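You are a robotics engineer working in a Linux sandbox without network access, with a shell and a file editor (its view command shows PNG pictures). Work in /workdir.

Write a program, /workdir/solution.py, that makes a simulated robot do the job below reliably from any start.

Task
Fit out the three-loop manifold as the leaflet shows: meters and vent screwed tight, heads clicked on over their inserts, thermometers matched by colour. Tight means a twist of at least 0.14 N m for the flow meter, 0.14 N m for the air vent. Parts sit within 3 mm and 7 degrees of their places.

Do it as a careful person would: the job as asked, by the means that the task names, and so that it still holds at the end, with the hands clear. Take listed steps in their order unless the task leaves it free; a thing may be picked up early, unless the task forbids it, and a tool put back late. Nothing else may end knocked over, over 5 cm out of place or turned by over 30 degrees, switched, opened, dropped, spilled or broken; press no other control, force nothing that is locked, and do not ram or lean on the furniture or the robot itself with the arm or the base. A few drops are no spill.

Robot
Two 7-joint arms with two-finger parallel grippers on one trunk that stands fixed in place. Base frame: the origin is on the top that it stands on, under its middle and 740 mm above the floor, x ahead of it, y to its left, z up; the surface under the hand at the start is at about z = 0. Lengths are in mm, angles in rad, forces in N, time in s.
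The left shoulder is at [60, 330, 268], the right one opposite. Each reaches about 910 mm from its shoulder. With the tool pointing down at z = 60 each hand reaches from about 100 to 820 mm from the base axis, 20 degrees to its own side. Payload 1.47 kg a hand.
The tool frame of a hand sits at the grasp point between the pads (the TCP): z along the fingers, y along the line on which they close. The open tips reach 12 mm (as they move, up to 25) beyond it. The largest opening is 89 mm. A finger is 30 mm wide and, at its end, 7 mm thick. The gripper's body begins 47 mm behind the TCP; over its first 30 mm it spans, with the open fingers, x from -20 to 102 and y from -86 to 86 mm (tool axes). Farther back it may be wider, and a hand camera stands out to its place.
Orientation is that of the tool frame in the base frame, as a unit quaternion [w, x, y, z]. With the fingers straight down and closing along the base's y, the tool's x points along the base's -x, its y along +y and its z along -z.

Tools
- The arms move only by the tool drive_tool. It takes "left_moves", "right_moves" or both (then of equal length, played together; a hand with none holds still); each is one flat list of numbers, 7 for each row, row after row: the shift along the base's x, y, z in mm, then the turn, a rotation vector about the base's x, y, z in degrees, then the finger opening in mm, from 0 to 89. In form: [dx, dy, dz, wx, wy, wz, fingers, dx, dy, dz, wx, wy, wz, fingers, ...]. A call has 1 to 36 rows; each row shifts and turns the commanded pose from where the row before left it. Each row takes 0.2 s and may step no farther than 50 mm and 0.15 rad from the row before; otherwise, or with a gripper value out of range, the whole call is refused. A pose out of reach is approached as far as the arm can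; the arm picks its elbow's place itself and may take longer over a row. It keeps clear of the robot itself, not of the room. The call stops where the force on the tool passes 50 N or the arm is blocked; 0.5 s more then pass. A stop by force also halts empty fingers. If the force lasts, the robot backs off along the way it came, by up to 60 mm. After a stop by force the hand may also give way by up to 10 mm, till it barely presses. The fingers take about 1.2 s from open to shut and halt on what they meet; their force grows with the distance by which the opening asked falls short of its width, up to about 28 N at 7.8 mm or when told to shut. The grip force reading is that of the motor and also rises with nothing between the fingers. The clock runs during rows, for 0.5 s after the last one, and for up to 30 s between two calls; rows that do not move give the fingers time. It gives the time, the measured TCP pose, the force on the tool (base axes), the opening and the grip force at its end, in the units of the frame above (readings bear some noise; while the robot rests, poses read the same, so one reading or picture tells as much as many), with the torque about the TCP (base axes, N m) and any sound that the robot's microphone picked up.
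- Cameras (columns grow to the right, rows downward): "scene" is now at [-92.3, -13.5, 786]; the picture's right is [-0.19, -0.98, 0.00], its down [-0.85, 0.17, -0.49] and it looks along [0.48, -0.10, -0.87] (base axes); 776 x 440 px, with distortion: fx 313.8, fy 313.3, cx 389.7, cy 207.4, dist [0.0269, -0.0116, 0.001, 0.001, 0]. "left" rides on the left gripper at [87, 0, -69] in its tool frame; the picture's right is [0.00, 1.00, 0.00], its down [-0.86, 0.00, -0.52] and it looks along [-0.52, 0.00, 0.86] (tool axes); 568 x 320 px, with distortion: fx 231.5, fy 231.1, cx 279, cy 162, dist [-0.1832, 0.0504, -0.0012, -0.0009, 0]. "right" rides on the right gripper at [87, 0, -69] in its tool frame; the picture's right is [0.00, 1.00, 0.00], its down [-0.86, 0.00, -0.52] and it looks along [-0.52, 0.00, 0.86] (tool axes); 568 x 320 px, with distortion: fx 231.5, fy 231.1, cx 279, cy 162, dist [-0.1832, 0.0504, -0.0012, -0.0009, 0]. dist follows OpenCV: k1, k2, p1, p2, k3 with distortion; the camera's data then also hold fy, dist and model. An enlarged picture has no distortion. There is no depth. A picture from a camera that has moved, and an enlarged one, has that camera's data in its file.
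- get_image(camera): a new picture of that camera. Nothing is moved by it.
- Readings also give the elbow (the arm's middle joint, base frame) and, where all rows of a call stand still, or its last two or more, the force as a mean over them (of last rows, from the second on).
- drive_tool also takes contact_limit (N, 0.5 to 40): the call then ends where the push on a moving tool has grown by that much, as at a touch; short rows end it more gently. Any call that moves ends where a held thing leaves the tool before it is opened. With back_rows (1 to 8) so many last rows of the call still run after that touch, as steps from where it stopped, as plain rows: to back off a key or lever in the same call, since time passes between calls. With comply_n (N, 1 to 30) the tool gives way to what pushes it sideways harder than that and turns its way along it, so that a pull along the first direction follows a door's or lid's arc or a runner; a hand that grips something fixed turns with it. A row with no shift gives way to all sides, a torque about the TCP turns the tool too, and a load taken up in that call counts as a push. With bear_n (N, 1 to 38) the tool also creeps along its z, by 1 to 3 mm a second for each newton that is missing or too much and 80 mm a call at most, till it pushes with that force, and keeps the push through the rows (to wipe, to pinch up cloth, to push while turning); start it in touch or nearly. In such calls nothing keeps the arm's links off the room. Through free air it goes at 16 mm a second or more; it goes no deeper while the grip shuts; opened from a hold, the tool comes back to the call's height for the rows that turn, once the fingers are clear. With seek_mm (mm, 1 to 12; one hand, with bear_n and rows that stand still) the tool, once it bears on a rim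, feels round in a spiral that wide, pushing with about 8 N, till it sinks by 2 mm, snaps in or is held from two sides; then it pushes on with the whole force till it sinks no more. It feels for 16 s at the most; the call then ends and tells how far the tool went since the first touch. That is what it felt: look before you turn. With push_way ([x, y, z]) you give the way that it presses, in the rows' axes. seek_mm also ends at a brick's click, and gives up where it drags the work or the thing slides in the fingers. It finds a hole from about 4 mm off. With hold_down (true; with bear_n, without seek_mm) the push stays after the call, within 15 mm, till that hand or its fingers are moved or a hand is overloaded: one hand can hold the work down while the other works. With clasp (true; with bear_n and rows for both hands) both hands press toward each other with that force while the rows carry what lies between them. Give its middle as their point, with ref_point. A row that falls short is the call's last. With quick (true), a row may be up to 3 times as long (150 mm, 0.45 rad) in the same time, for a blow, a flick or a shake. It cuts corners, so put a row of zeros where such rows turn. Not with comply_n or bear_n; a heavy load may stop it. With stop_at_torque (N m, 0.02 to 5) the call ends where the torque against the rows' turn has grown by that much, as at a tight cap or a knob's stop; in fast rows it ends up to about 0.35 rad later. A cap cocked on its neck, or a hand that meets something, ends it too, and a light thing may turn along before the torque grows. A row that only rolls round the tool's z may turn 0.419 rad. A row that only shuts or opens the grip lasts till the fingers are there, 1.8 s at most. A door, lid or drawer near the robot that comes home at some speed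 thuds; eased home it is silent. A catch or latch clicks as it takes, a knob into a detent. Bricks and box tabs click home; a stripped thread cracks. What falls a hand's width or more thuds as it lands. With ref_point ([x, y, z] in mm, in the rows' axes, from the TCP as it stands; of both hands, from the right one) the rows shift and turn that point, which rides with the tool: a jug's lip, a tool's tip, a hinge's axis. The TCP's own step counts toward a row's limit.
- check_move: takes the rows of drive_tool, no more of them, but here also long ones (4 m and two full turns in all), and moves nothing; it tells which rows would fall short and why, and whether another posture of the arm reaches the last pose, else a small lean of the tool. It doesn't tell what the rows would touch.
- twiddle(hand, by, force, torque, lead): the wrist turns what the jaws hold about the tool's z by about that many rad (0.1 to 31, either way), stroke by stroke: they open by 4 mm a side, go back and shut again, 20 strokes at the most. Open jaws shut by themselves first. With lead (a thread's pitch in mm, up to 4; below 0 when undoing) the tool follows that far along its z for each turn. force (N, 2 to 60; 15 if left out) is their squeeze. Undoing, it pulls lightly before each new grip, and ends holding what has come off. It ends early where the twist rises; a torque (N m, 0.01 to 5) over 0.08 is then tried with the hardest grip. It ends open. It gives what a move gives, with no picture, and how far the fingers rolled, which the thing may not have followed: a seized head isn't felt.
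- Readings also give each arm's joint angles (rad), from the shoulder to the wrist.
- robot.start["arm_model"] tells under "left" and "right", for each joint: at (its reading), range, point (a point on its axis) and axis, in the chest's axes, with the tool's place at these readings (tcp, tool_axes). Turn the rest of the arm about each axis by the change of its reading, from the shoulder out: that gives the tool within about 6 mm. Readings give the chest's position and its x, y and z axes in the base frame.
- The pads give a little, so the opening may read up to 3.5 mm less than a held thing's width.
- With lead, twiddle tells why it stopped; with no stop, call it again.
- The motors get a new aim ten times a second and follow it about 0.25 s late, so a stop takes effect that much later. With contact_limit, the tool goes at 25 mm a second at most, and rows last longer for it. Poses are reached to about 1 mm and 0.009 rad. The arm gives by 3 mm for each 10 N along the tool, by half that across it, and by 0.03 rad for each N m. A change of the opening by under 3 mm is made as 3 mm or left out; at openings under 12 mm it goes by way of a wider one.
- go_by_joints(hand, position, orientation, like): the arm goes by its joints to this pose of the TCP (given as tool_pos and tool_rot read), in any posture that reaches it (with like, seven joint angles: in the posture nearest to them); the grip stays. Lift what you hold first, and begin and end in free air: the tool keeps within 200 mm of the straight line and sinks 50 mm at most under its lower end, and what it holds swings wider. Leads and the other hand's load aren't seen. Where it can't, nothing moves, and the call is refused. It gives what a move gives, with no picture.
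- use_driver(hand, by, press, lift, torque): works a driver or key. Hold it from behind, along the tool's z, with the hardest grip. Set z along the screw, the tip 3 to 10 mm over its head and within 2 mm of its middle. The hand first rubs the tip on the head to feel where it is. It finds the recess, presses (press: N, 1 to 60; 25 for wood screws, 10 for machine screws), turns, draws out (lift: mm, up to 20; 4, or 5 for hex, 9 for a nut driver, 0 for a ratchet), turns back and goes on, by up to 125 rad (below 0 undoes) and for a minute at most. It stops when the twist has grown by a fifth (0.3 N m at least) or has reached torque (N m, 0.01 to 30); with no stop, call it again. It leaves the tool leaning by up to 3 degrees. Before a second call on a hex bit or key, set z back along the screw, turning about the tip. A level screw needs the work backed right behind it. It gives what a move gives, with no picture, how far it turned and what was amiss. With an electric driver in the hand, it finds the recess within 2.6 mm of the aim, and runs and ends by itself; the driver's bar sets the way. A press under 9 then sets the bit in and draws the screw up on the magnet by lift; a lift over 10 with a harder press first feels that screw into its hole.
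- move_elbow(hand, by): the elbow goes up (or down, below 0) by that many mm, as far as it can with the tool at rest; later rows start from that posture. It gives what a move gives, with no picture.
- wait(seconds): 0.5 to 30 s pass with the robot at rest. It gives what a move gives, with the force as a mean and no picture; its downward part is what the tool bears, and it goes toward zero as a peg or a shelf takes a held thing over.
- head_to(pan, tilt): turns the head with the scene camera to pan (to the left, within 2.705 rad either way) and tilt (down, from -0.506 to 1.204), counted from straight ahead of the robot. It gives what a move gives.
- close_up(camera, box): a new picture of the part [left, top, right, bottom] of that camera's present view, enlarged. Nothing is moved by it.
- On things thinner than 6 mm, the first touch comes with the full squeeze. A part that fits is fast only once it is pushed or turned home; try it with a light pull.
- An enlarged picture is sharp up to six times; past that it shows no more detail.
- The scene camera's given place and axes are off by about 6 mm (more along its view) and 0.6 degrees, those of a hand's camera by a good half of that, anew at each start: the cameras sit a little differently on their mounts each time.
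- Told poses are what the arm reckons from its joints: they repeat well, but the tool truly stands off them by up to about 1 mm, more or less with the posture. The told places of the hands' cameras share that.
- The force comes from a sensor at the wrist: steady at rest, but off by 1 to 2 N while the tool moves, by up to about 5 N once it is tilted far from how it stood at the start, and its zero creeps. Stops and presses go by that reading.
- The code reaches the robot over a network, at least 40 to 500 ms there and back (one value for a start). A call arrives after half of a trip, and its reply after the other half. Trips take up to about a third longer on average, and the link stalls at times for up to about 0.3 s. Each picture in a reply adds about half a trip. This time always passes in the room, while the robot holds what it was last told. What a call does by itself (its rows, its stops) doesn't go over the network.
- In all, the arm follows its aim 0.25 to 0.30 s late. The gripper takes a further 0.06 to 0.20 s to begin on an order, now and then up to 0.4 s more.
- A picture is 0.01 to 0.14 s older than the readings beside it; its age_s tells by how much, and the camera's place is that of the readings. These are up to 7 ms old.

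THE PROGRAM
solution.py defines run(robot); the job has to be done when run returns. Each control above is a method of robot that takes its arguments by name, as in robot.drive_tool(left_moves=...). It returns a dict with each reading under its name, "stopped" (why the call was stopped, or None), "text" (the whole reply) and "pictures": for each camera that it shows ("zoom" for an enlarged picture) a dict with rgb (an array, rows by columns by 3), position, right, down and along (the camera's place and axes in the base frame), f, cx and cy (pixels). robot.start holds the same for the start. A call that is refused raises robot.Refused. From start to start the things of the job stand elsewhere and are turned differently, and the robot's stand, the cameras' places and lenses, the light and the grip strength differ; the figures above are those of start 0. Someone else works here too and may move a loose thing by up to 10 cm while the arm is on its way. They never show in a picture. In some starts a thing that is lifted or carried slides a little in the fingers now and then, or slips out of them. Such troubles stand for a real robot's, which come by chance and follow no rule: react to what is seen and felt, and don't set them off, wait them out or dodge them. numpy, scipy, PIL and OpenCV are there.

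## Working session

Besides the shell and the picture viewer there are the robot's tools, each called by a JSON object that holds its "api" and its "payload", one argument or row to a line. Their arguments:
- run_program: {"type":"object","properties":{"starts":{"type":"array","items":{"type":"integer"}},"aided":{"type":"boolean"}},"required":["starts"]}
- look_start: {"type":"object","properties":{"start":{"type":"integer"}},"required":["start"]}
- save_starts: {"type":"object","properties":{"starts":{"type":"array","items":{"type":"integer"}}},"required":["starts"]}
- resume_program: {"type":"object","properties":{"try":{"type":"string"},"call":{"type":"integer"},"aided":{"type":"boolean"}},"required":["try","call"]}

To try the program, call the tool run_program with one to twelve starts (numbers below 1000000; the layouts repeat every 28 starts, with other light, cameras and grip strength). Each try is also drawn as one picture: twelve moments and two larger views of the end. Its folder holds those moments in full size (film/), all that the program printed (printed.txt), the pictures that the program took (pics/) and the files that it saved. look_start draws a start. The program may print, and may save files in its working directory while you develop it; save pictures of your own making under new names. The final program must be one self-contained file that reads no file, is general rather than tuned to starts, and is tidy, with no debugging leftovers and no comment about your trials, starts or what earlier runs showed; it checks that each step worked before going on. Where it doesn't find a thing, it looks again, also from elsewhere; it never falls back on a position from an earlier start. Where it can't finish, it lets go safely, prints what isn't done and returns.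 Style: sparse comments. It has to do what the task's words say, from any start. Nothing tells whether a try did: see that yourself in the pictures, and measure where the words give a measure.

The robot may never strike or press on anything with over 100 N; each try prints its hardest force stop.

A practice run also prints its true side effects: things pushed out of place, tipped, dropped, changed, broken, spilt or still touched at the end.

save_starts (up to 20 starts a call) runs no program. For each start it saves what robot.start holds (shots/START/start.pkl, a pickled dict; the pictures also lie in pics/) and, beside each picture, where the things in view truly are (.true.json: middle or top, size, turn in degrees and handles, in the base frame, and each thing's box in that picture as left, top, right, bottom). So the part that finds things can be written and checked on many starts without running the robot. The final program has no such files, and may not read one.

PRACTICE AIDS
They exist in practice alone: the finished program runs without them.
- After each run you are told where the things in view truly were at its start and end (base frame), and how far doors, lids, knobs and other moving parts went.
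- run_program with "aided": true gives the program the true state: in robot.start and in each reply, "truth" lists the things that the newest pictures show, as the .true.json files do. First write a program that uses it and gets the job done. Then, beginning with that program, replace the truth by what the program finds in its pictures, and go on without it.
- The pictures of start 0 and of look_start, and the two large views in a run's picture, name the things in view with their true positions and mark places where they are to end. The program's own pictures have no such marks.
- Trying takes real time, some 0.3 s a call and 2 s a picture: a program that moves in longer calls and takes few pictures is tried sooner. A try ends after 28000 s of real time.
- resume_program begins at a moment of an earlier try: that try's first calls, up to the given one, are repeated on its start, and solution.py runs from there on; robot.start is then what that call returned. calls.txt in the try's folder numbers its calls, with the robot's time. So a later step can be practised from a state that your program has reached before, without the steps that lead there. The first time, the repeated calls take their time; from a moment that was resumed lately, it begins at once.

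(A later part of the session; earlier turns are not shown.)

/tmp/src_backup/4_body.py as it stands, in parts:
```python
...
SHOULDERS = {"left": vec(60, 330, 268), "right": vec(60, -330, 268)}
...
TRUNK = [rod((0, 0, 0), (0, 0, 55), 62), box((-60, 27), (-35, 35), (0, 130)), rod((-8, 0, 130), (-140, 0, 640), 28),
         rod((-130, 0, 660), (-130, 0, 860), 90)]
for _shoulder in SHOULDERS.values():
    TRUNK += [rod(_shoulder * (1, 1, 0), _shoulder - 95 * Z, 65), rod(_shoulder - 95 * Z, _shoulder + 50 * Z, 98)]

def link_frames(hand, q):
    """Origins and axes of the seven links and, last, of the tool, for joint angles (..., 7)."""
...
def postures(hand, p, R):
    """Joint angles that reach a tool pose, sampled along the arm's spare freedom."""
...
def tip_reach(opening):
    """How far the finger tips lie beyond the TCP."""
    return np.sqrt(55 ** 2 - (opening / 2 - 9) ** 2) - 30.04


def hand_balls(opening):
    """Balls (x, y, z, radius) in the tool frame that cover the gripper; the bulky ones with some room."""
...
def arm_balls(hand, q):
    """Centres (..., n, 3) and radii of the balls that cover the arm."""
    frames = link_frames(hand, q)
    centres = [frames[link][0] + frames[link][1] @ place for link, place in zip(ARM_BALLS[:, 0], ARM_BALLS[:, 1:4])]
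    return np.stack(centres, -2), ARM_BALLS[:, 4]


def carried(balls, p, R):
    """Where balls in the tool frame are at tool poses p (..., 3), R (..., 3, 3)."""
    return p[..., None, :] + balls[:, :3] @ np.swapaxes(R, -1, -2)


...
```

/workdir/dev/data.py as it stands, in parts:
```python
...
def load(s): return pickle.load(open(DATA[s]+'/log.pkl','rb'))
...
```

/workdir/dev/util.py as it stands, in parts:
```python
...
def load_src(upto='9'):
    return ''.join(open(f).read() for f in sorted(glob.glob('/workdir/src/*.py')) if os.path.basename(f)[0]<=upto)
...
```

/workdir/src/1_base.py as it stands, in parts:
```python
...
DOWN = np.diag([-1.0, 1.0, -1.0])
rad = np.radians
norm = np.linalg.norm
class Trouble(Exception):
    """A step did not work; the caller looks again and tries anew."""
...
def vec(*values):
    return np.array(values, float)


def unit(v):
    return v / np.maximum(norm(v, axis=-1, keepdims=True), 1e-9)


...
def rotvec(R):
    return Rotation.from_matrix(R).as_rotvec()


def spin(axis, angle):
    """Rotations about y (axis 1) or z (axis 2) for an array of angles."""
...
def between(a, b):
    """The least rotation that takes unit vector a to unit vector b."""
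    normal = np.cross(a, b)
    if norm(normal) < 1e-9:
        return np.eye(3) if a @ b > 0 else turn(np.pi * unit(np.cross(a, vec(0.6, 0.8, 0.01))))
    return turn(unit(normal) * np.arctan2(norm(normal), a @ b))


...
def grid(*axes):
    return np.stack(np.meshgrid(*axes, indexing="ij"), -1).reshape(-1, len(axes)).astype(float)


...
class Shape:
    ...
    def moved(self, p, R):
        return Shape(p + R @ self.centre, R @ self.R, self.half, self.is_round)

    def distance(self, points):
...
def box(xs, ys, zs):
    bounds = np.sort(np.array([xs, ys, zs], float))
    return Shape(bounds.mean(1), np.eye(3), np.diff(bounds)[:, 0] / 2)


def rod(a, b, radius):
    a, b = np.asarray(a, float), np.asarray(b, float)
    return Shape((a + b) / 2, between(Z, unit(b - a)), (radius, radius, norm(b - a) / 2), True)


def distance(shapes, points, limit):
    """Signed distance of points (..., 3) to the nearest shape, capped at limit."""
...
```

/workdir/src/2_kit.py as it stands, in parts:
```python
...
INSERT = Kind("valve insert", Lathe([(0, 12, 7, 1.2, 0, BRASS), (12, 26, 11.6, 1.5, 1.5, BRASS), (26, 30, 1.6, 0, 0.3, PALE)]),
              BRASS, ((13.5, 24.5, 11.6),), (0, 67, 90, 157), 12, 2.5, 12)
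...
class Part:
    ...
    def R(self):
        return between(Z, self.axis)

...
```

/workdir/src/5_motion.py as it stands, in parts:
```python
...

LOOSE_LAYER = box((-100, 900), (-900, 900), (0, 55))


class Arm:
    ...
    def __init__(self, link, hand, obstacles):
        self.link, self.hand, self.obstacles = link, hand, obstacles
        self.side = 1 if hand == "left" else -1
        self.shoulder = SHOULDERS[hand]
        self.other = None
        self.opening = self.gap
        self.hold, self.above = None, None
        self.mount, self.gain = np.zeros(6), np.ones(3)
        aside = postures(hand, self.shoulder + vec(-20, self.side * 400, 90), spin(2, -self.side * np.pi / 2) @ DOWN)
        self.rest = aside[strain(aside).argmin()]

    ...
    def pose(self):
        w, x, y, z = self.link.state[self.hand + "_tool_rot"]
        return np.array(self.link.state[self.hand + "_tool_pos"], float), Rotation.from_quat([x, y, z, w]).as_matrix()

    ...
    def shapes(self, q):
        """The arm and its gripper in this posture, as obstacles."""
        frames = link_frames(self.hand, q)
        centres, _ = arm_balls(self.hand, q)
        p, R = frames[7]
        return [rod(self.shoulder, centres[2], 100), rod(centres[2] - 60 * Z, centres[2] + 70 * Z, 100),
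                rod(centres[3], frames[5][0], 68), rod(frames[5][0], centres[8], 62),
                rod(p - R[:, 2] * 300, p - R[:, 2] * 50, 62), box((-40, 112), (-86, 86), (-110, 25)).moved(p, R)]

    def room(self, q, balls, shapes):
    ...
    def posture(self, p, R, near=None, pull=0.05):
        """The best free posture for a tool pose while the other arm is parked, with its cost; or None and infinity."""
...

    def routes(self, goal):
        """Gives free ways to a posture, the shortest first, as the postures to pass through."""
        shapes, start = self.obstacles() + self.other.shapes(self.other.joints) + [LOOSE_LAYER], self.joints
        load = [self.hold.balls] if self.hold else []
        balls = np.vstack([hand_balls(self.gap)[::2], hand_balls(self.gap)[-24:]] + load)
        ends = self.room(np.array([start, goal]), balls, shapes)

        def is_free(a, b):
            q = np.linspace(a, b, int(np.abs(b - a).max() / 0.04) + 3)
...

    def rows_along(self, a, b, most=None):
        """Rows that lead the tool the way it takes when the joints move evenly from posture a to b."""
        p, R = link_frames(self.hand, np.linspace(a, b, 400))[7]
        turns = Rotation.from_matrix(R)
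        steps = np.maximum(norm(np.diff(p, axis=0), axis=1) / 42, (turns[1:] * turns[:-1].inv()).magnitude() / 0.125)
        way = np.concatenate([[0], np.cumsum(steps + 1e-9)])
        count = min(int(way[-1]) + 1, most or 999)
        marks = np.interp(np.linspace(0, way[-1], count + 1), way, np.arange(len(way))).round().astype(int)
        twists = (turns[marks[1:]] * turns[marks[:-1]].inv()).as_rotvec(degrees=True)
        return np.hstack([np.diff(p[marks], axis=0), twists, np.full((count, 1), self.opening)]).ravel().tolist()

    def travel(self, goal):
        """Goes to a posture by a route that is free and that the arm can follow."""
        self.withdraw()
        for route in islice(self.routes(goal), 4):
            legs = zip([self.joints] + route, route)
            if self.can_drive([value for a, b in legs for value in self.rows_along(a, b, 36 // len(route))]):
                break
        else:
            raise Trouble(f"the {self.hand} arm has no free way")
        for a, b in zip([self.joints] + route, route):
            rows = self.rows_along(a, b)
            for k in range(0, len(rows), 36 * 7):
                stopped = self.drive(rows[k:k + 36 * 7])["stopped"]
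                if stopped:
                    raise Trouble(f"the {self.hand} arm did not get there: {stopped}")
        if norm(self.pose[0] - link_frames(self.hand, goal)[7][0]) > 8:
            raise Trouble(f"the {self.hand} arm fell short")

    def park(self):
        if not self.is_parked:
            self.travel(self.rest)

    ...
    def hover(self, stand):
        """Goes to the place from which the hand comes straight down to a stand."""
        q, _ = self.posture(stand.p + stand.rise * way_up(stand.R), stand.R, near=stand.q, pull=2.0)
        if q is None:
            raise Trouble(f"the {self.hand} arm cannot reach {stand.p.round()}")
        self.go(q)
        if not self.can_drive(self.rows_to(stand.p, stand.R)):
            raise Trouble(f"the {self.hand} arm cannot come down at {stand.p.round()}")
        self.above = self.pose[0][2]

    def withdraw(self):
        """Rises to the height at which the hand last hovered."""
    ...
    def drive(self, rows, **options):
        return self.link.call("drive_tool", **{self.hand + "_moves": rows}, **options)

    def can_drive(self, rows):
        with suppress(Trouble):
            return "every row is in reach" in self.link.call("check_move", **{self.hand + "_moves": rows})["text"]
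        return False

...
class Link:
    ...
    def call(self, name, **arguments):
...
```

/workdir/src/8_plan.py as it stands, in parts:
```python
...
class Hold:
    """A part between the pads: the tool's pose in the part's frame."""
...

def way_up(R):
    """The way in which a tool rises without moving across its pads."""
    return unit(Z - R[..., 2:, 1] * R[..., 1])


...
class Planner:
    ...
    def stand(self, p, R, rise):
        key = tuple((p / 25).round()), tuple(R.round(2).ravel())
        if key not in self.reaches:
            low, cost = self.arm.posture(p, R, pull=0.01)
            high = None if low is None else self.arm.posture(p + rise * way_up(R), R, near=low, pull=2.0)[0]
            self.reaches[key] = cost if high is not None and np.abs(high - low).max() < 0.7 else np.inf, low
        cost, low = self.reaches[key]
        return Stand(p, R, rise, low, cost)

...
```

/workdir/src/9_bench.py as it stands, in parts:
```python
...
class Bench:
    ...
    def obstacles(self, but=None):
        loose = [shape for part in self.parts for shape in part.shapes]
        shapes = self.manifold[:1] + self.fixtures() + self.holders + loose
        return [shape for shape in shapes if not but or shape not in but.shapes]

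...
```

```bash
cd /workdir && cat > /tmp/probe2.py <<'EOF'
import sys,pickle,re,collections; sys.path.insert(0,'/workdir/dev')
from util import *
exec(load_src('5'))
np.set_printoptions(precision=0,suppress=True,linewidth=200)
P=pickle.load(open('/tmp/P.pkl','rb'))
HB=hand_balls(89)
def seg(P,a,b):
    t=np.clip((P-a)@(b-a)/((b-a)@(b-a)),0,1); return norm(P-a-t[:,None]*(b-a),axis=1)
rows=collections.defaultdict(list)
for d in P:
    if 'meet' not in d['why']: continue
    p=d['near']+unit(d['far']-d['near'])*d['short']; R=d['R']; hand=d['hand']; oh='right' if hand=='left' else 'left'
    q=postures(hand,p,R)
    if not len(q): continue
    q=q[((q-d['q'])**2).sum(1).argmin()]
    ac,ar=arm_balls(hand,q)
    C=np.vstack([carried(HB,p,R),ac[3:]]); r=np.concatenate([HB[:,3],ar[3:]])
    key=(d['which']//2, d['why'][-9:])
    if key==(0,'other arm'):
        S=SHOULDERS[oh]; el=link_frames(oh,d['other'])[3][0]
        g=np.minimum(seg(C,S,el),seg(C,S,S-60*Z))-r
    elif key[0]==0: S=SHOULDERS[oh]; g=seg(C,S*(1,1,0),S-100*Z)-r
    elif key[0]==1: S=SHOULDERS[hand]; g=seg(C,S*(1,1,0),S+30*Z)-r
    else: g=distance(TRUNK[:4],C,200)-r
    k=g.argmin(); nm='finger' if k<len(HB)-24 else 'body%d'%(k-len(HB)+24) if k<len(HB) else 'arm%d'%(k-len(HB)+3)
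    rows[key].append((g[k],nm,C[k][2],p[2],np.degrees(np.arccos(-R[2,2])),norm((p-(S if key[0]<2 else 0))[:2])))
    d['p']=p; d['qb']=q; d['key']=key
pickle.dump([d for d in P if 'key' in d],open('/tmp/P2.pkl','wb'))
for key,v in rows.items():
    print(key,len(v))
    by=collections.defaultdict(list)
    for x in v: by[x[1]].append(x)
    for nm,xs in sorted(by.items()):
        xs.sort(key=lambda x:x[2]); print('  ',nm,len(xs),' '.join(f"{x[0]:.0f}@{x[2]:.0f}" for x in xs[::max(1,len(xs)//22)]))
EOF
python3 /tmp/probe2.py
```

```text
(0, 'other arm') 175
   arm7 2 90@276 93@282
   arm8 13 110@268 80@269 120@270 111@271 123@276 124@276 120@276 121@281 122@287 123@295 81@297 90@297 94@299
   body16 3 124@180 119@183 125@194
   body18 1 123@200
   body20 23 117@114 114@204 120@231 113@235 120@239 116@251 125@253 116@308 104@308 127@352 136@357 128@357 132@359 122@404 123@406 100@412 123@414 119@414 108@420 88@441 92@449 105@450 110@451
   body21 47 100@123 101@144 66@190 70@199 59@204 110@214 107@221 68@229 90@237 104@245 99@253 107@298 123@309 134@316 114@325 106@327 129@335 128@345 85@388 120@401 110@425 96@435 104@451 106@467
   finger 86 120@139 106@170 74@174 84@181 64@189 78@194 61@199 79@211 73@219 106@223 105@238 104@251 135@267 126@281 115@289 135@298 54@307 146@310 108@314 135@319 53@328 141@348 98@353 89@369 72@388 120@397 135@406 80@414 132@449
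(1, "ot's body") 261
   arm6 5 90@311 138@317 77@368 71@414 67@415
   body20 22 119@117 147@119 130@121 128@121 128@122 76@164 63@176 71@198 66@243 73@258 62@258 73@299 63@305 63@307 67@317 46@321 61@323 48@323 58@329 73@333 54@348 59@360
   body21 43 70@94 67@105 52@107 60@113 77@120 65@123 57@135 68@135 63@147 65@151 56@155 76@176 60@180 59@184 57@188 60@197 51@225 53@226 54@227 58@233 58@239 68@244 68@256 55@256 58@257 70@269 70@270 59@284 66@286 65@290 60@292 55@296 65@298 54@307 53@314 46@322 44@323 49@325 38@330 43@333 39@335 35@342 38@349
   finger 191 77@21 67@57 79@86 62@104 78@126 66@136 60@154 68@171 68@195 62@207 69@227 72@238 77@258 69@282 70@293 58@300 56@302 59@306 55@310 35@312 57@315 66@321 56@324 43@330
(2, "ot's body") 72
   arm3 3 130@339 130@371 94@391
   arm7 1 37@583
   body0 1 -11@184
   body20 7 -21@113 -17@140 -12@175 -18@204 -10@246 -11@331 -10@339
   body21 6 -13@108 -23@114 -13@143 -18@239 -16@242 -19@439
   body4 2 -12@216 -9@289
   body9 1 -5@216
   finger 51 -8@12 -16@19 -9@37 -9@42 -7@49 -6@52 -3@74 -7@93 -12@106 -5@113 -11@119 -6@128 -7@139 -8@142 -17@145 -7@180 -14@220 -8@229 -8@246 -9@265 -18@288 -8@293 -9@310 -9@376 -15@402 -15@417
(0, "ot's body") 38
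   body20 1 61@161
   body21 9 66@105 53@111 62@118 58@123 61@123 191@135 63@140 64@142 58@150
   finger 28 60@13 65@31 75@36 69@42 73@47 83@52 85@57 74@63 82@65 71@65 84@66 74@68 73@68 84@72 67@86 81@93 59@95 82@98 67@127 63@131 76@138 62@139 66@143 62@158 62@168 67@168 75@173 69@197
(2, 'other arm') 2
   arm3 2 130@429 127@547
```

```bash
cd /workdir && cat > /tmp/probe3.py <<'EOF'
import sys,pickle,re,collections; sys.path.insert(0,'/workdir/dev')
from util import *
exec(load_src('5'))
np.set_printoptions(precision=0,suppress=True,linewidth=200)
P=[d for d in pickle.load(open('/tmp/P2.pkl','rb')) if d['key']==(0,'other arm')]
def seg(P,a,b):
    t=np.clip((P-a)@(b-a)/((b-a)@(b-a)),0,1); return norm(P-a-t[:,None]*(b-a),axis=1)
out=[]
for d in P:
    p,R,hand=d['p'],d['R'],d['hand']; oh='right' if hand=='left' else 'left'
    S=SHOULDERS[oh]; F=link_frames(oh,d['other']); el=F[3][0]
    back=np.arange(-20,260,5); A=p-back[:,None]*R[:,2]
    g=seg(A,S,el); cam=p+R@vec(95,0,-83)
    tow=unit((S-p)*(1,1,0))@R
    out.append((p[2],np.degrees(np.arccos(-R[2,2])),np.degrees(np.arctan2(tow[1],tow[0])),norm((p-S)[:2]),g.min(),back[g.argmin()],g[4],g[24],g[44],seg(cam[None],S,el)[0],hand=='left',np.degrees(np.arctan2(*((p-S)*(1,-np.sign(S[1]),1))[1::-1]))))
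out=np.array(out); 
top=out[out[:,1]<1]; print(top[np.lexsort((top[:,0],(np.abs(top[:,2])//45)))])
EOF
python3 /tmp/probe3.py
```

```text
[[  43.    0.  -25.  182.  182.  225.  289.  221.  184.  176.    1.    9.]
 [  61.    0.  -31.  178.  179.  205.  273.  208.  179.  165.    1.   59.]
 [ 107.    0.   19.  173.  173.  160.  237.  184.  177.  119.    1.   18.]
 [ 107.    0.   33.  182.  182.  160.  243.  192.  183.  139.    0.   18.]
 [ 138.    0.  -38.  194.  194.  130.  234.  196.  202.  140.    1.   37.]
 [ 151.    0.  -28.  223.  223.  115.  252.  224.  235.  150.    1.   17.]
 [ 154.    0.   39.  172.  172.  115.  206.  173.  186.  119.    1.   17.]
 [ 159.    0.  -34.  223.  223.  110.  248.  223.  223.  156.    0.   29.]
 [ 215.    0.  -43.  185.  172.  255.  192.  182.  176.  132.    0.   74.]
 [ 226.    0.  -25.  229.  222.  255.  233.  227.  224.  148.    0.   51.]
 [ 305.    0.  -34.  196.  187.  200.  193.  188.  187.  110.    1.   91.]
 [ 318.    0.    2.  237.  237.    5.  237.  238.  241.  145.    1.   77.]
 [ 350.    0.   26.  189.  178.  215.  185.  182.  178.  100.    0.   58.]
 [  45.    0.  -58.  175.  175.  225.  284.  214.  177.  205.    1.   38.]
 [  48.    0.  -70.  172.  172.  255.  279.  210.  173.  215.    0.   35.]
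 [  52.    0.   58.  148.  146.  255.  262.  188.  149.  183.    0.   63.]
 [  72.    0.   61.  180.  180.  195.  266.  204.  180.  194.    1.   42.]
 [ 108.    0.   89.  154.  147.  255.  222.  165.  151.  196.    0.   77.]
 [ 109.    0.  -86.  188.  188.  160.  246.  197.  193.  218.    1.   14.]
 [ 124.    0.  -59.  179.  179.  180.  230.  184.  179.  165.    1.   76.]
 [ 127.    0.   84.  170.  165.  255.  221.  175.  168.  195.    0.   56.]
 [ 144.    0.   53.  147.  138.  255.  192.  149.  141.  124.    0.   80.]
 [ 148.    0.   59.  189.  189.  120.  224.  190.  192.  166.    0.    8.]
 [ 156.    0.  -55.  180.  180.  110.  212.  181.  194.  151.    1.   17.]
 [ 207.    0.  -78.  204.  204.   60.  213.  208.  226.  207.    1.   29.]
 [ 214.    0.  -58.  204.  201.  185.  211.  202.  201.  168.    1.   83.]
 [ 252.    0.  -62.  217.  217.   15.  218.  219.  223.  196.    0.   10.]
 [ 302.    0.  -68.  167.  142.  255.  164.  155.  147.  152.    0.   97.]
 [ 309.    0.   67.  215.  203.  255.  213.  209.  205.  188.    0.   60.]
 [ 338.    0.   71.  189.  195.  -20.  198.  216.  235.  212.    1.   32.]
 [ 342.    0.  -48.  188.  191.  -20.  192.  200.  211.  135.    1.   62.]
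 [  24.    0.  125.  172.  172.  255.  299.  225.  178.  288.    0.   30.]
 [  29.    1.  118.  175.  176.  240.  296.  224.  180.  283.    1.   64.]
 [  35.    0.  125.  173.  173.  235.  291.  218.  176.  284.    1.   70.]
 [  35.    0.  129.  148.  148.  235.  276.  199.  152.  267.    1.    9.]
 [  41.    0.  123.  173.  173.  225.  286.  215.  175.  278.    1.   32.]
 [  50.    0. -120.  135.  132.  255.  257.  179.  136.  241.    0.   74.]
 [  65.    0.  134.  175.  175.  205.  268.  203.  175.  277.    1.   70.]
 [ 104.    0.  132.  169.  165.  255.  235.  181.  167.  256.    0.   56.]
 [ 113.    0. -127.  149.  142.  255.  215.  159.  146.  231.    0.   78.]
 [ 122.    0. -101.  154.  146.  255.  212.  161.  150.  205.    0.   78.]
 [ 137.    0.  -98.  179.  179.  130.  222.  182.  182.  219.    1.   66.]
 [ 226.    0.   97.  170.  159.  255.  175.  167.  161.  201.    0.   67.]
 [ 231.    0. -110.  221.  221.   35.  224.  228.  244.  272.    1.   37.]
 [ 232.    0.  108.  172.  161.  255.  176.  168.  164.  216.    0.   65.]
 [ 239.    0. -125.  188.  188.   30.  190.  190.  195.  251.    1.   70.]
 [ 302.    0.  114.  151.  152.  -20.  155.  175.  196.  230.    1.   21.]
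 [ 321.    0.  126.  154.  134.  245.  150.  143.  136.  211.    0.   82.]
 [ 329.    0. -115.  189.  193.  -20.  197.  215.  235.  260.    1.   28.]
 [ 339.    0.  -97.  205.  208.  -20.  210.  219.  231.  234.    1.   58.]
 [  22.    0.  140.  132.  132.  255.  279.  197.  140.  269.    0.   55.]
 [  24.    0.  147.  163.  163.  255.  293.  217.  169.  296.    0.   36.]
 [  29.    0. -141.  175.  175.  240.  296.  224.  179.  300.    1.   41.]
 [  29.    0. -178.  148.  148.  240.  281.  203.  153.  289.    1.    6.]
 [  30.    0.  140.  172.  172.  255.  294.  221.  176.  296.    0.   31.]
 [  48.    0. -154.  173.  173.  220.  280.  210.  174.  295.    1.   33.]
 [  50.    0. -145.  144.  142.  255.  261.  186.  145.  265.    0.   66.]
 [  59.    0. -137.  176.  176.  210.  273.  207.  176.  284.    1.   28.]
 [ 135.    0.  164.  178.  178.  135.  222.  181.  188.  275.    1.   20.]
 [ 151.    0.  173.  183.  183.  115.  217.  184.  196.  280.    1.   23.]
 [ 153.    0.  176.  192.  192.  115.  224.  193.  197.  289.    1.   61.]
 [ 252.    0. -165.  195.  189.  255.  196.  193.  190.  286.    0.   48.]
 [ 257.    0. -163.  201.  199.  120.  201.  199.  200.  289.    1.   81.]
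 [ 257.    0. -153.  192.  187.  255.  192.  190.  188.  279.    0.   46.]
 [ 259.    0. -151.  191.  191.   10.  191.  193.  195.  280.    0.   18.]
 [ 306.    0.  157.  194.  189.  135.  192.  189.  190.  283.    1.   87.]
 [ 314.    0.  173.  189.  186.   95.  187.  186.  188.  281.    1.   84.]
 [ 341.    0. -174.  157.  155.  200.  156.  155.  155.  250.    0.   39.]
 [ 349.    0.  154.  124.  133.  -20.  136.  156.  176.  243.    1.   29.]
 [ 350.    0. -177.  148.  154.  -20.  156.  169.  185.  259.    1.   51.]
 [ 351.    0.  157.  166.  168.  -20.  169.  176.  186.  268.    1.   67.]]
```

```bash
cd /workdir && cp -r src /tmp/src_backup2 && python3 - <<'EOF'
import re
s=open('src/5_motion.py').read()
def rep(a,b):
    global s
    assert s.count(a)==1,(s.count(a),a); s=s.replace(a,b)
rep("""        self.hold, self.above = None, None
""","""        self.hold, self.above, self.missed = None, None, []
""")
rep('''        """The arm and its gripper in this posture, as obstacles."""''','''        """The arm and its gripper in this posture, with the berth that the other arm gives them."""''')
rep("""        return [rod(self.shoulder, centres[2], 100), rod(centres[2] - 60 * Z, centres[2] + 70 * Z, 100),
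                rod(centres[3], frames[5][0], 68), rod(frames[5][0], centres[8], 62),
                rod(p - R[:, 2] * 300, p - R[:, 2] * 50, 62), box((-40, 112), (-86, 86), (-110, 25)).moved(p, R)]
""","""        return [rod(self.shoulder - 110 * Z, self.shoulder + 110 * Z, 140), rod(self.shoulder, centres[2], 135),
                rod(centres[2] - 90 * Z, centres[2] + 100 * Z, 135), rod(centres[3], frames[5][0], 100),
                rod(frames[5][0], centres[8], 85), rod(p - R[:, 2] * 300, p - R[:, 2] * 50, 80),
                box((-50, 122), (-96, 96), (-110, 35)).moved(p, R)]
""")
a=s.index("    def routes(self, goal):"); b=s.index("    def rows_along(")
s=s[:a]+'''    def travel_room(self, q):
        balls = hand_balls(self.gap)
        balls = np.vstack([balls[::2], balls[-24:]] + ([self.hold.balls] if self.hold else []))
        return self.room(q, balls, self.obstacles() + self.other.shapes(self.other.joints) + [LOOSE_LAYER])

    def is_free(self, a, b):
        """Whether the way between two postures is roomy; near its ends it may be as tight as they are."""
        q = np.linspace(a, b, int(np.abs(b - a).max() / 0.04) + 3)
        room, tool = self.travel_room(q), link_frames(self.hand, q)[7][0]
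        needed = np.min([room[end] - 3 + 0.15 * norm(tool - tool[end], axis=1) for end in (0, -1)], 0)
        return (room >= np.minimum(needed, BERTH)).all()

    def routes(self, goal):
        """Gives free ways to a posture, the shortest first, as the postures to pass through."""
        start = self.joints
        if self.is_free(start, goal):
            yield [goal]
        stops = []
        for q in (start, goal):
            p, R = link_frames(self.hand, q)[7]
            outward = unit((p - self.shoulder) * (1, 1, 0))
            middle = self.shoulder + 330 * outward + 110 * Z
            upright = between(R[:, 2], -Z) @ R
            poses = [(p + 70 * Z, R), (p + 160 * Z, R), (p + 130 * Z, upright), (middle, upright), (middle, R)]
            found = [self.posture(*pose, near=q, pull=1.0)[0] for pose in poses]
            stops.append([q for q in found if q is not None and self.travel_room(q[None])[0] > BERTH / 2])
        first, last = stops
        routes = [[a] for a in first + last] + [[a, b] for a in first for b in last]
        routes += [[a, b, c, d] for a in first[:1] for b in first[1:] for c in last[1:] for d in last[:1]]
        routes.sort(key=lambda via: (np.abs(np.diff([start, *via, goal], axis=0)).max(1) + 0.7).sum())
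        checked = {}
        for via in routes:
            for a, b in zip([start] + via, via + [goal]):
                if (id(a), id(b)) not in checked:
                    checked[id(a), id(b)] = self.is_free(a, b)
                if not checked[id(a), id(b)]:
                    break
            else:
                yield via + [goal]

'''+s[b:]
a=s.index("    def travel(self, goal):"); b=s.index("    def park(self):")
s=s[:a]+'''    def follow(self, q):
        """Leads the tool to where a posture has it, then swings the elbow into that posture."""
        rows = self.rows_along(self.joints, q)
        for k in range(0, len(rows), 36 * 7):
            stopped = self.drive(rows[k:k + 36 * 7])["stopped"]
            if stopped:
                raise Trouble(f"the {self.hand} arm did not get there: {stopped}")
        p, R = link_frames(self.hand, q)[7]
        if norm(self.pose[0] - p) > 8:
            raise Trouble(f"the {self.hand} arm fell short")
        if np.abs(self.joints - q).max() > 0.25 and self.is_free(self.joints, q):
            x, y, z, w = Rotation.from_matrix(R).as_quat().tolist()
            with suppress(Trouble):
                self.link.call("go_by_joints", hand=self.hand, position=p.tolist(), orientation=[w, x, y, z],
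                               like=q.tolist())

    def travel(self, goal):
        """Goes to a posture by a route that is free and that the arm can follow."""
        self.withdraw()
        for route in islice(self.routes(goal), 3):
            legs = list(zip([self.joints] + route, route))
            if self.can_drive([value for a, b in legs for value in self.rows_along(a, b, 36 // len(legs))]):
                for a, b in legs:
                    for q in np.linspace(a, b, int(abs(b[0] - a[0]) / 1.4) + 2)[1:]:
                        self.follow(q)
                return
        raise Trouble(f"the {self.hand} arm has no free way")

'''+s[b:]
rep('''        q, _ = self.posture(stand.p + stand.rise * way_up(stand.R), stand.R, near=stand.q, pull=2.0)
''','''        self.missed.append(stand)
        q, _ = self.posture(stand.p + stand.rise * way_up(stand.R), stand.R, near=stand.q, pull=2.0)
''')
rep('''        self.above = self.pose[0][2]

''','''        self.missed.pop()
        self.above = self.pose[0][2]

    def misses_near(self, p, R):
        """How often the arm has failed to get to a tool pose like this one."""
        return sum(norm(stand.p - p) < 40 and norm(rotvec(stand.R @ R.T)) < 0.45 for stand in self.missed)

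''')
rep('''LOOSE_LAYER = box((-100, 900), (-900, 900), (0, 55))
''','''LOOSE_LAYER = box((-100, 900), (-900, 900), (0, 55))
BERTH = 22
''')
open('src/5_motion.py','w').write(s)
s=open('src/4_body.py').read()
rep("rod(_shoulder * (1, 1, 0), _shoulder - 95 * Z, 65), rod(_shoulder - 95 * Z, _shoulder + 50 * Z, 98)","rod(_shoulder * (1, 1, 0), _shoulder - 95 * Z, 68), rod(_shoulder - 95 * Z, _shoulder + 50 * Z, 84)")
open('src/4_body.py','w').write(s)
s=open('src/8_plan.py').read()
rep('''            self.reaches[key] = cost if high is not None and np.abs(high - low).max() < 0.7 else np.inf, low
''','''            cost += 2 * self.arm.misses_near(p, R) + 0.004 * max(norm(p - self.arm.shoulder) - 600, 0)
            self.reaches[key] = cost if high is not None and np.abs(high - low).max() < 0.7 else np.inf, low
''')
rep('''def way_up(R):''','''@cache
def touches(kind):
    """Ways to set the finger tips on top of a part: upright, or else leaning on their edge."""
    opening, top = (8, 26) if kind is INSERT else (0, kind.body.length)
    found = [Hold(kind, Z * (top + tip_reach(opening)), DOWN, opening)]
    for lean, flip in grid(rad([20, 32, 42]), (0, np.pi)):
        R = spin(1, lean) @ DOWN @ spin(2, flip)
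        edge = vec(-15 * np.sign(R[2, 0]), 0, tip_reach(opening))
        found.append(Hold(kind, Z * top - R @ edge, R, opening, 2.0))
    return found


def top_hold(kind):
    """The way to hold a part from above, for screwing it."""
    low, high, radius = kind.grips[0]
    return Hold(kind, Z * (max(low + 1, high - 24) + tip_reach(2 * radius)), DOWN, 2 * radius)


def way_up(R):''')
open('src/8_plan.py','w').write(s)
EOF
cat dev/evalplan.py; cat tab.py | head -30; python3 tab.py 2 | cut -c1-200
```

```text
exec(open('/workdir/dev/data.py').read())
L=pickle.load(open('dev/labels.pkl','rb')); dice=np.random.default_rng(0)
class Fake:
    def __init__(s):
        s.state={}
        for h in HANDS:
            sd=1 if h=='left' else -1
            q=postures(h,SHOULDERS[h]+vec(-20,sd*400,90),spin(2,-sd*np.pi/2)@DOWN); q=q[strain(q).argmin()]
            s.state[h+'_joint angles']=q; s.state[h+'_finger_gap']=60
def spots(a,sh,P):
    g=grid(np.arange(100,480,25),np.arange(-720,721,25),[20]); room=distance(sh+TRUNK,g,110); r=norm((g-a.shoulder)[:,:2],axis=1)
    c=0.002*norm(g-P.middle,axis=1)+0.02*(110-room)+0.008*np.maximum(abs(r-380)-70,0); c[room<60]=np.inf; out=[]
    for k in np.argsort(c):
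        if np.isfinite(c[k]) and len(out)<3 and all(norm(g[k]-o)>70 for o in out): out.append(g[k])
    return out
for s in [int(a) for a in sys.argv[1:]] or DATA:
    D=load(s); man,clut=fixed_shapes(D); H=[Shape(*h) for h in L[s]['holders']]
    parts=[Part(NAMES[n],p,a) for n,p,a,*_ in L[s]['parts']]
    for P,r in zip(parts,L[s]['parts']): P.p=P.p+Z*(r[4][2]-P.middle[2])
    fitted=[]; link=Fake(); ob=lambda: man+clut+H+[x for P in parts+fitted for x in P.shapes]
    arms={h:Arm(link,h,ob) for h in HANDS}; arms['left'].other=arms['right']; arms['right'].other=arms['left']
    out=[];tm=0
    for kind,mouth in PORTS:
        m=D['p']+D['R']@mouth; t0=time.time(); res=None
        for P in [P for P in parts if P.kind is kind][:1]:
            sh=man+clut+H+[x for Q in parts+fitted if Q is not P for x in Q.shapes]; opts=[]
            for a in arms.values():
                if norm(a.shoulder-P.middle)<800: pl=Planner(a,sh,port_goals(m-kind.entry*Z)); g=pl.grasp(P,side_holds(kind),dice); opts.append((g[0],'',a,pl,g))
            if min(o[0] for o in opts)>3.5:
                for a in arms.values():
                    if norm(a.shoulder-P.middle)<800: pl=Planner(a,sh,table_goals(kind,spots(a,sh,P),P.axis[2]>.75,a.shoulder)); g=pl.grasp(P,side_holds(kind)+pinches(kind),dice); opts.append((g[0]+2.5,'RELOC',a,pl,g))
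            _,tag,a,pl,g=min(opts,key=lambda o:o[0]); tm=max(tm,time.time()-t0)
            if not g[1]: out.append(f"\n   NONE {kind.name} {P.middle.round()}")
            elif tag or g[0]>3.5:
                al=np.degrees(np.arccos(-g[1].R[2,2])); skew=np.degrees(np.arcsin(abs(g[1].R[2,1])))
                out.append(f"\n   {tag} {kind.name.split()[-1][:4]}:{a.hand[0]} c{g[0]:.1f} a{al:.0f} skew{skew:.0f} s{pl.info[0]:.1f} w{g[1].width:.0f} slope{pl.info[2]:.0f} at {P.middle.round()} tilt {np.degrees(np.arccos(P.axis[2])):.0f} out {way_out(sh,P,g[2].p,g[2].R,g[1].width)[:2]}")
            parts.remove(P)
        fitted.append(Part(kind,m-kind.seat*Z,Z))
    print(s,round(tm,1),''.join(out),flush=True)
import json,pickle,sys
for s in map(int,sys.argv[1:]):
    d=pickle.load(open(f'shots/{s}/start.pkl','rb'))
    t=json.load(open(f'shots/{s}/pics/000_scene.true.json'))
    print('==',s,d['left_tool_pos'],d['right_tool_pos'],d['text'].split('\n')[-1], d['chest position'])
    for th in sorted(t['things'],key=lambda a:a['name']):
        print('   ',th['name'],[int(x) for x in th['centre']],int(th['yaw']),th['tilt'],{k:v for k,v in th.items() if k not in('name','centre','yaw','tilt','size','foot_top_z','box')} or '')
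== 2 [344.9, 457.6, 353.6] [316.9, 44.4, 369.2] head pan, tilt: [0.103, 1.166] [0.2, 0.0, 268.0]
    actuator head [401, -252, 27] -116 0 
    actuator head [326, -326, 27] -63 0 
    actuator head [185, -306, 20] -141 90 
    air vent [399, -95, 16] -111 90 
    blue thermometer [262, 572, 20] -37 90 
    flow meter [61, -228, 14] -154 90 
    flow meter [119, -113, 14] -118 90 
    flow meter [170, -138, 14] 121 90 
    manifold leaflet [586, 254, 133] -96 0 
    meter holder [193, -181, 12] -67 0 
    red thermometer [431, 538, 18] 1 0 
    staple carton [570, 600, 35] -78 0 
    valve holder [211, 498, 12] -124 0 
    valve insert [359, 382, 15] 48 0 
    valve insert [433, 382, 15] -176 0 
```

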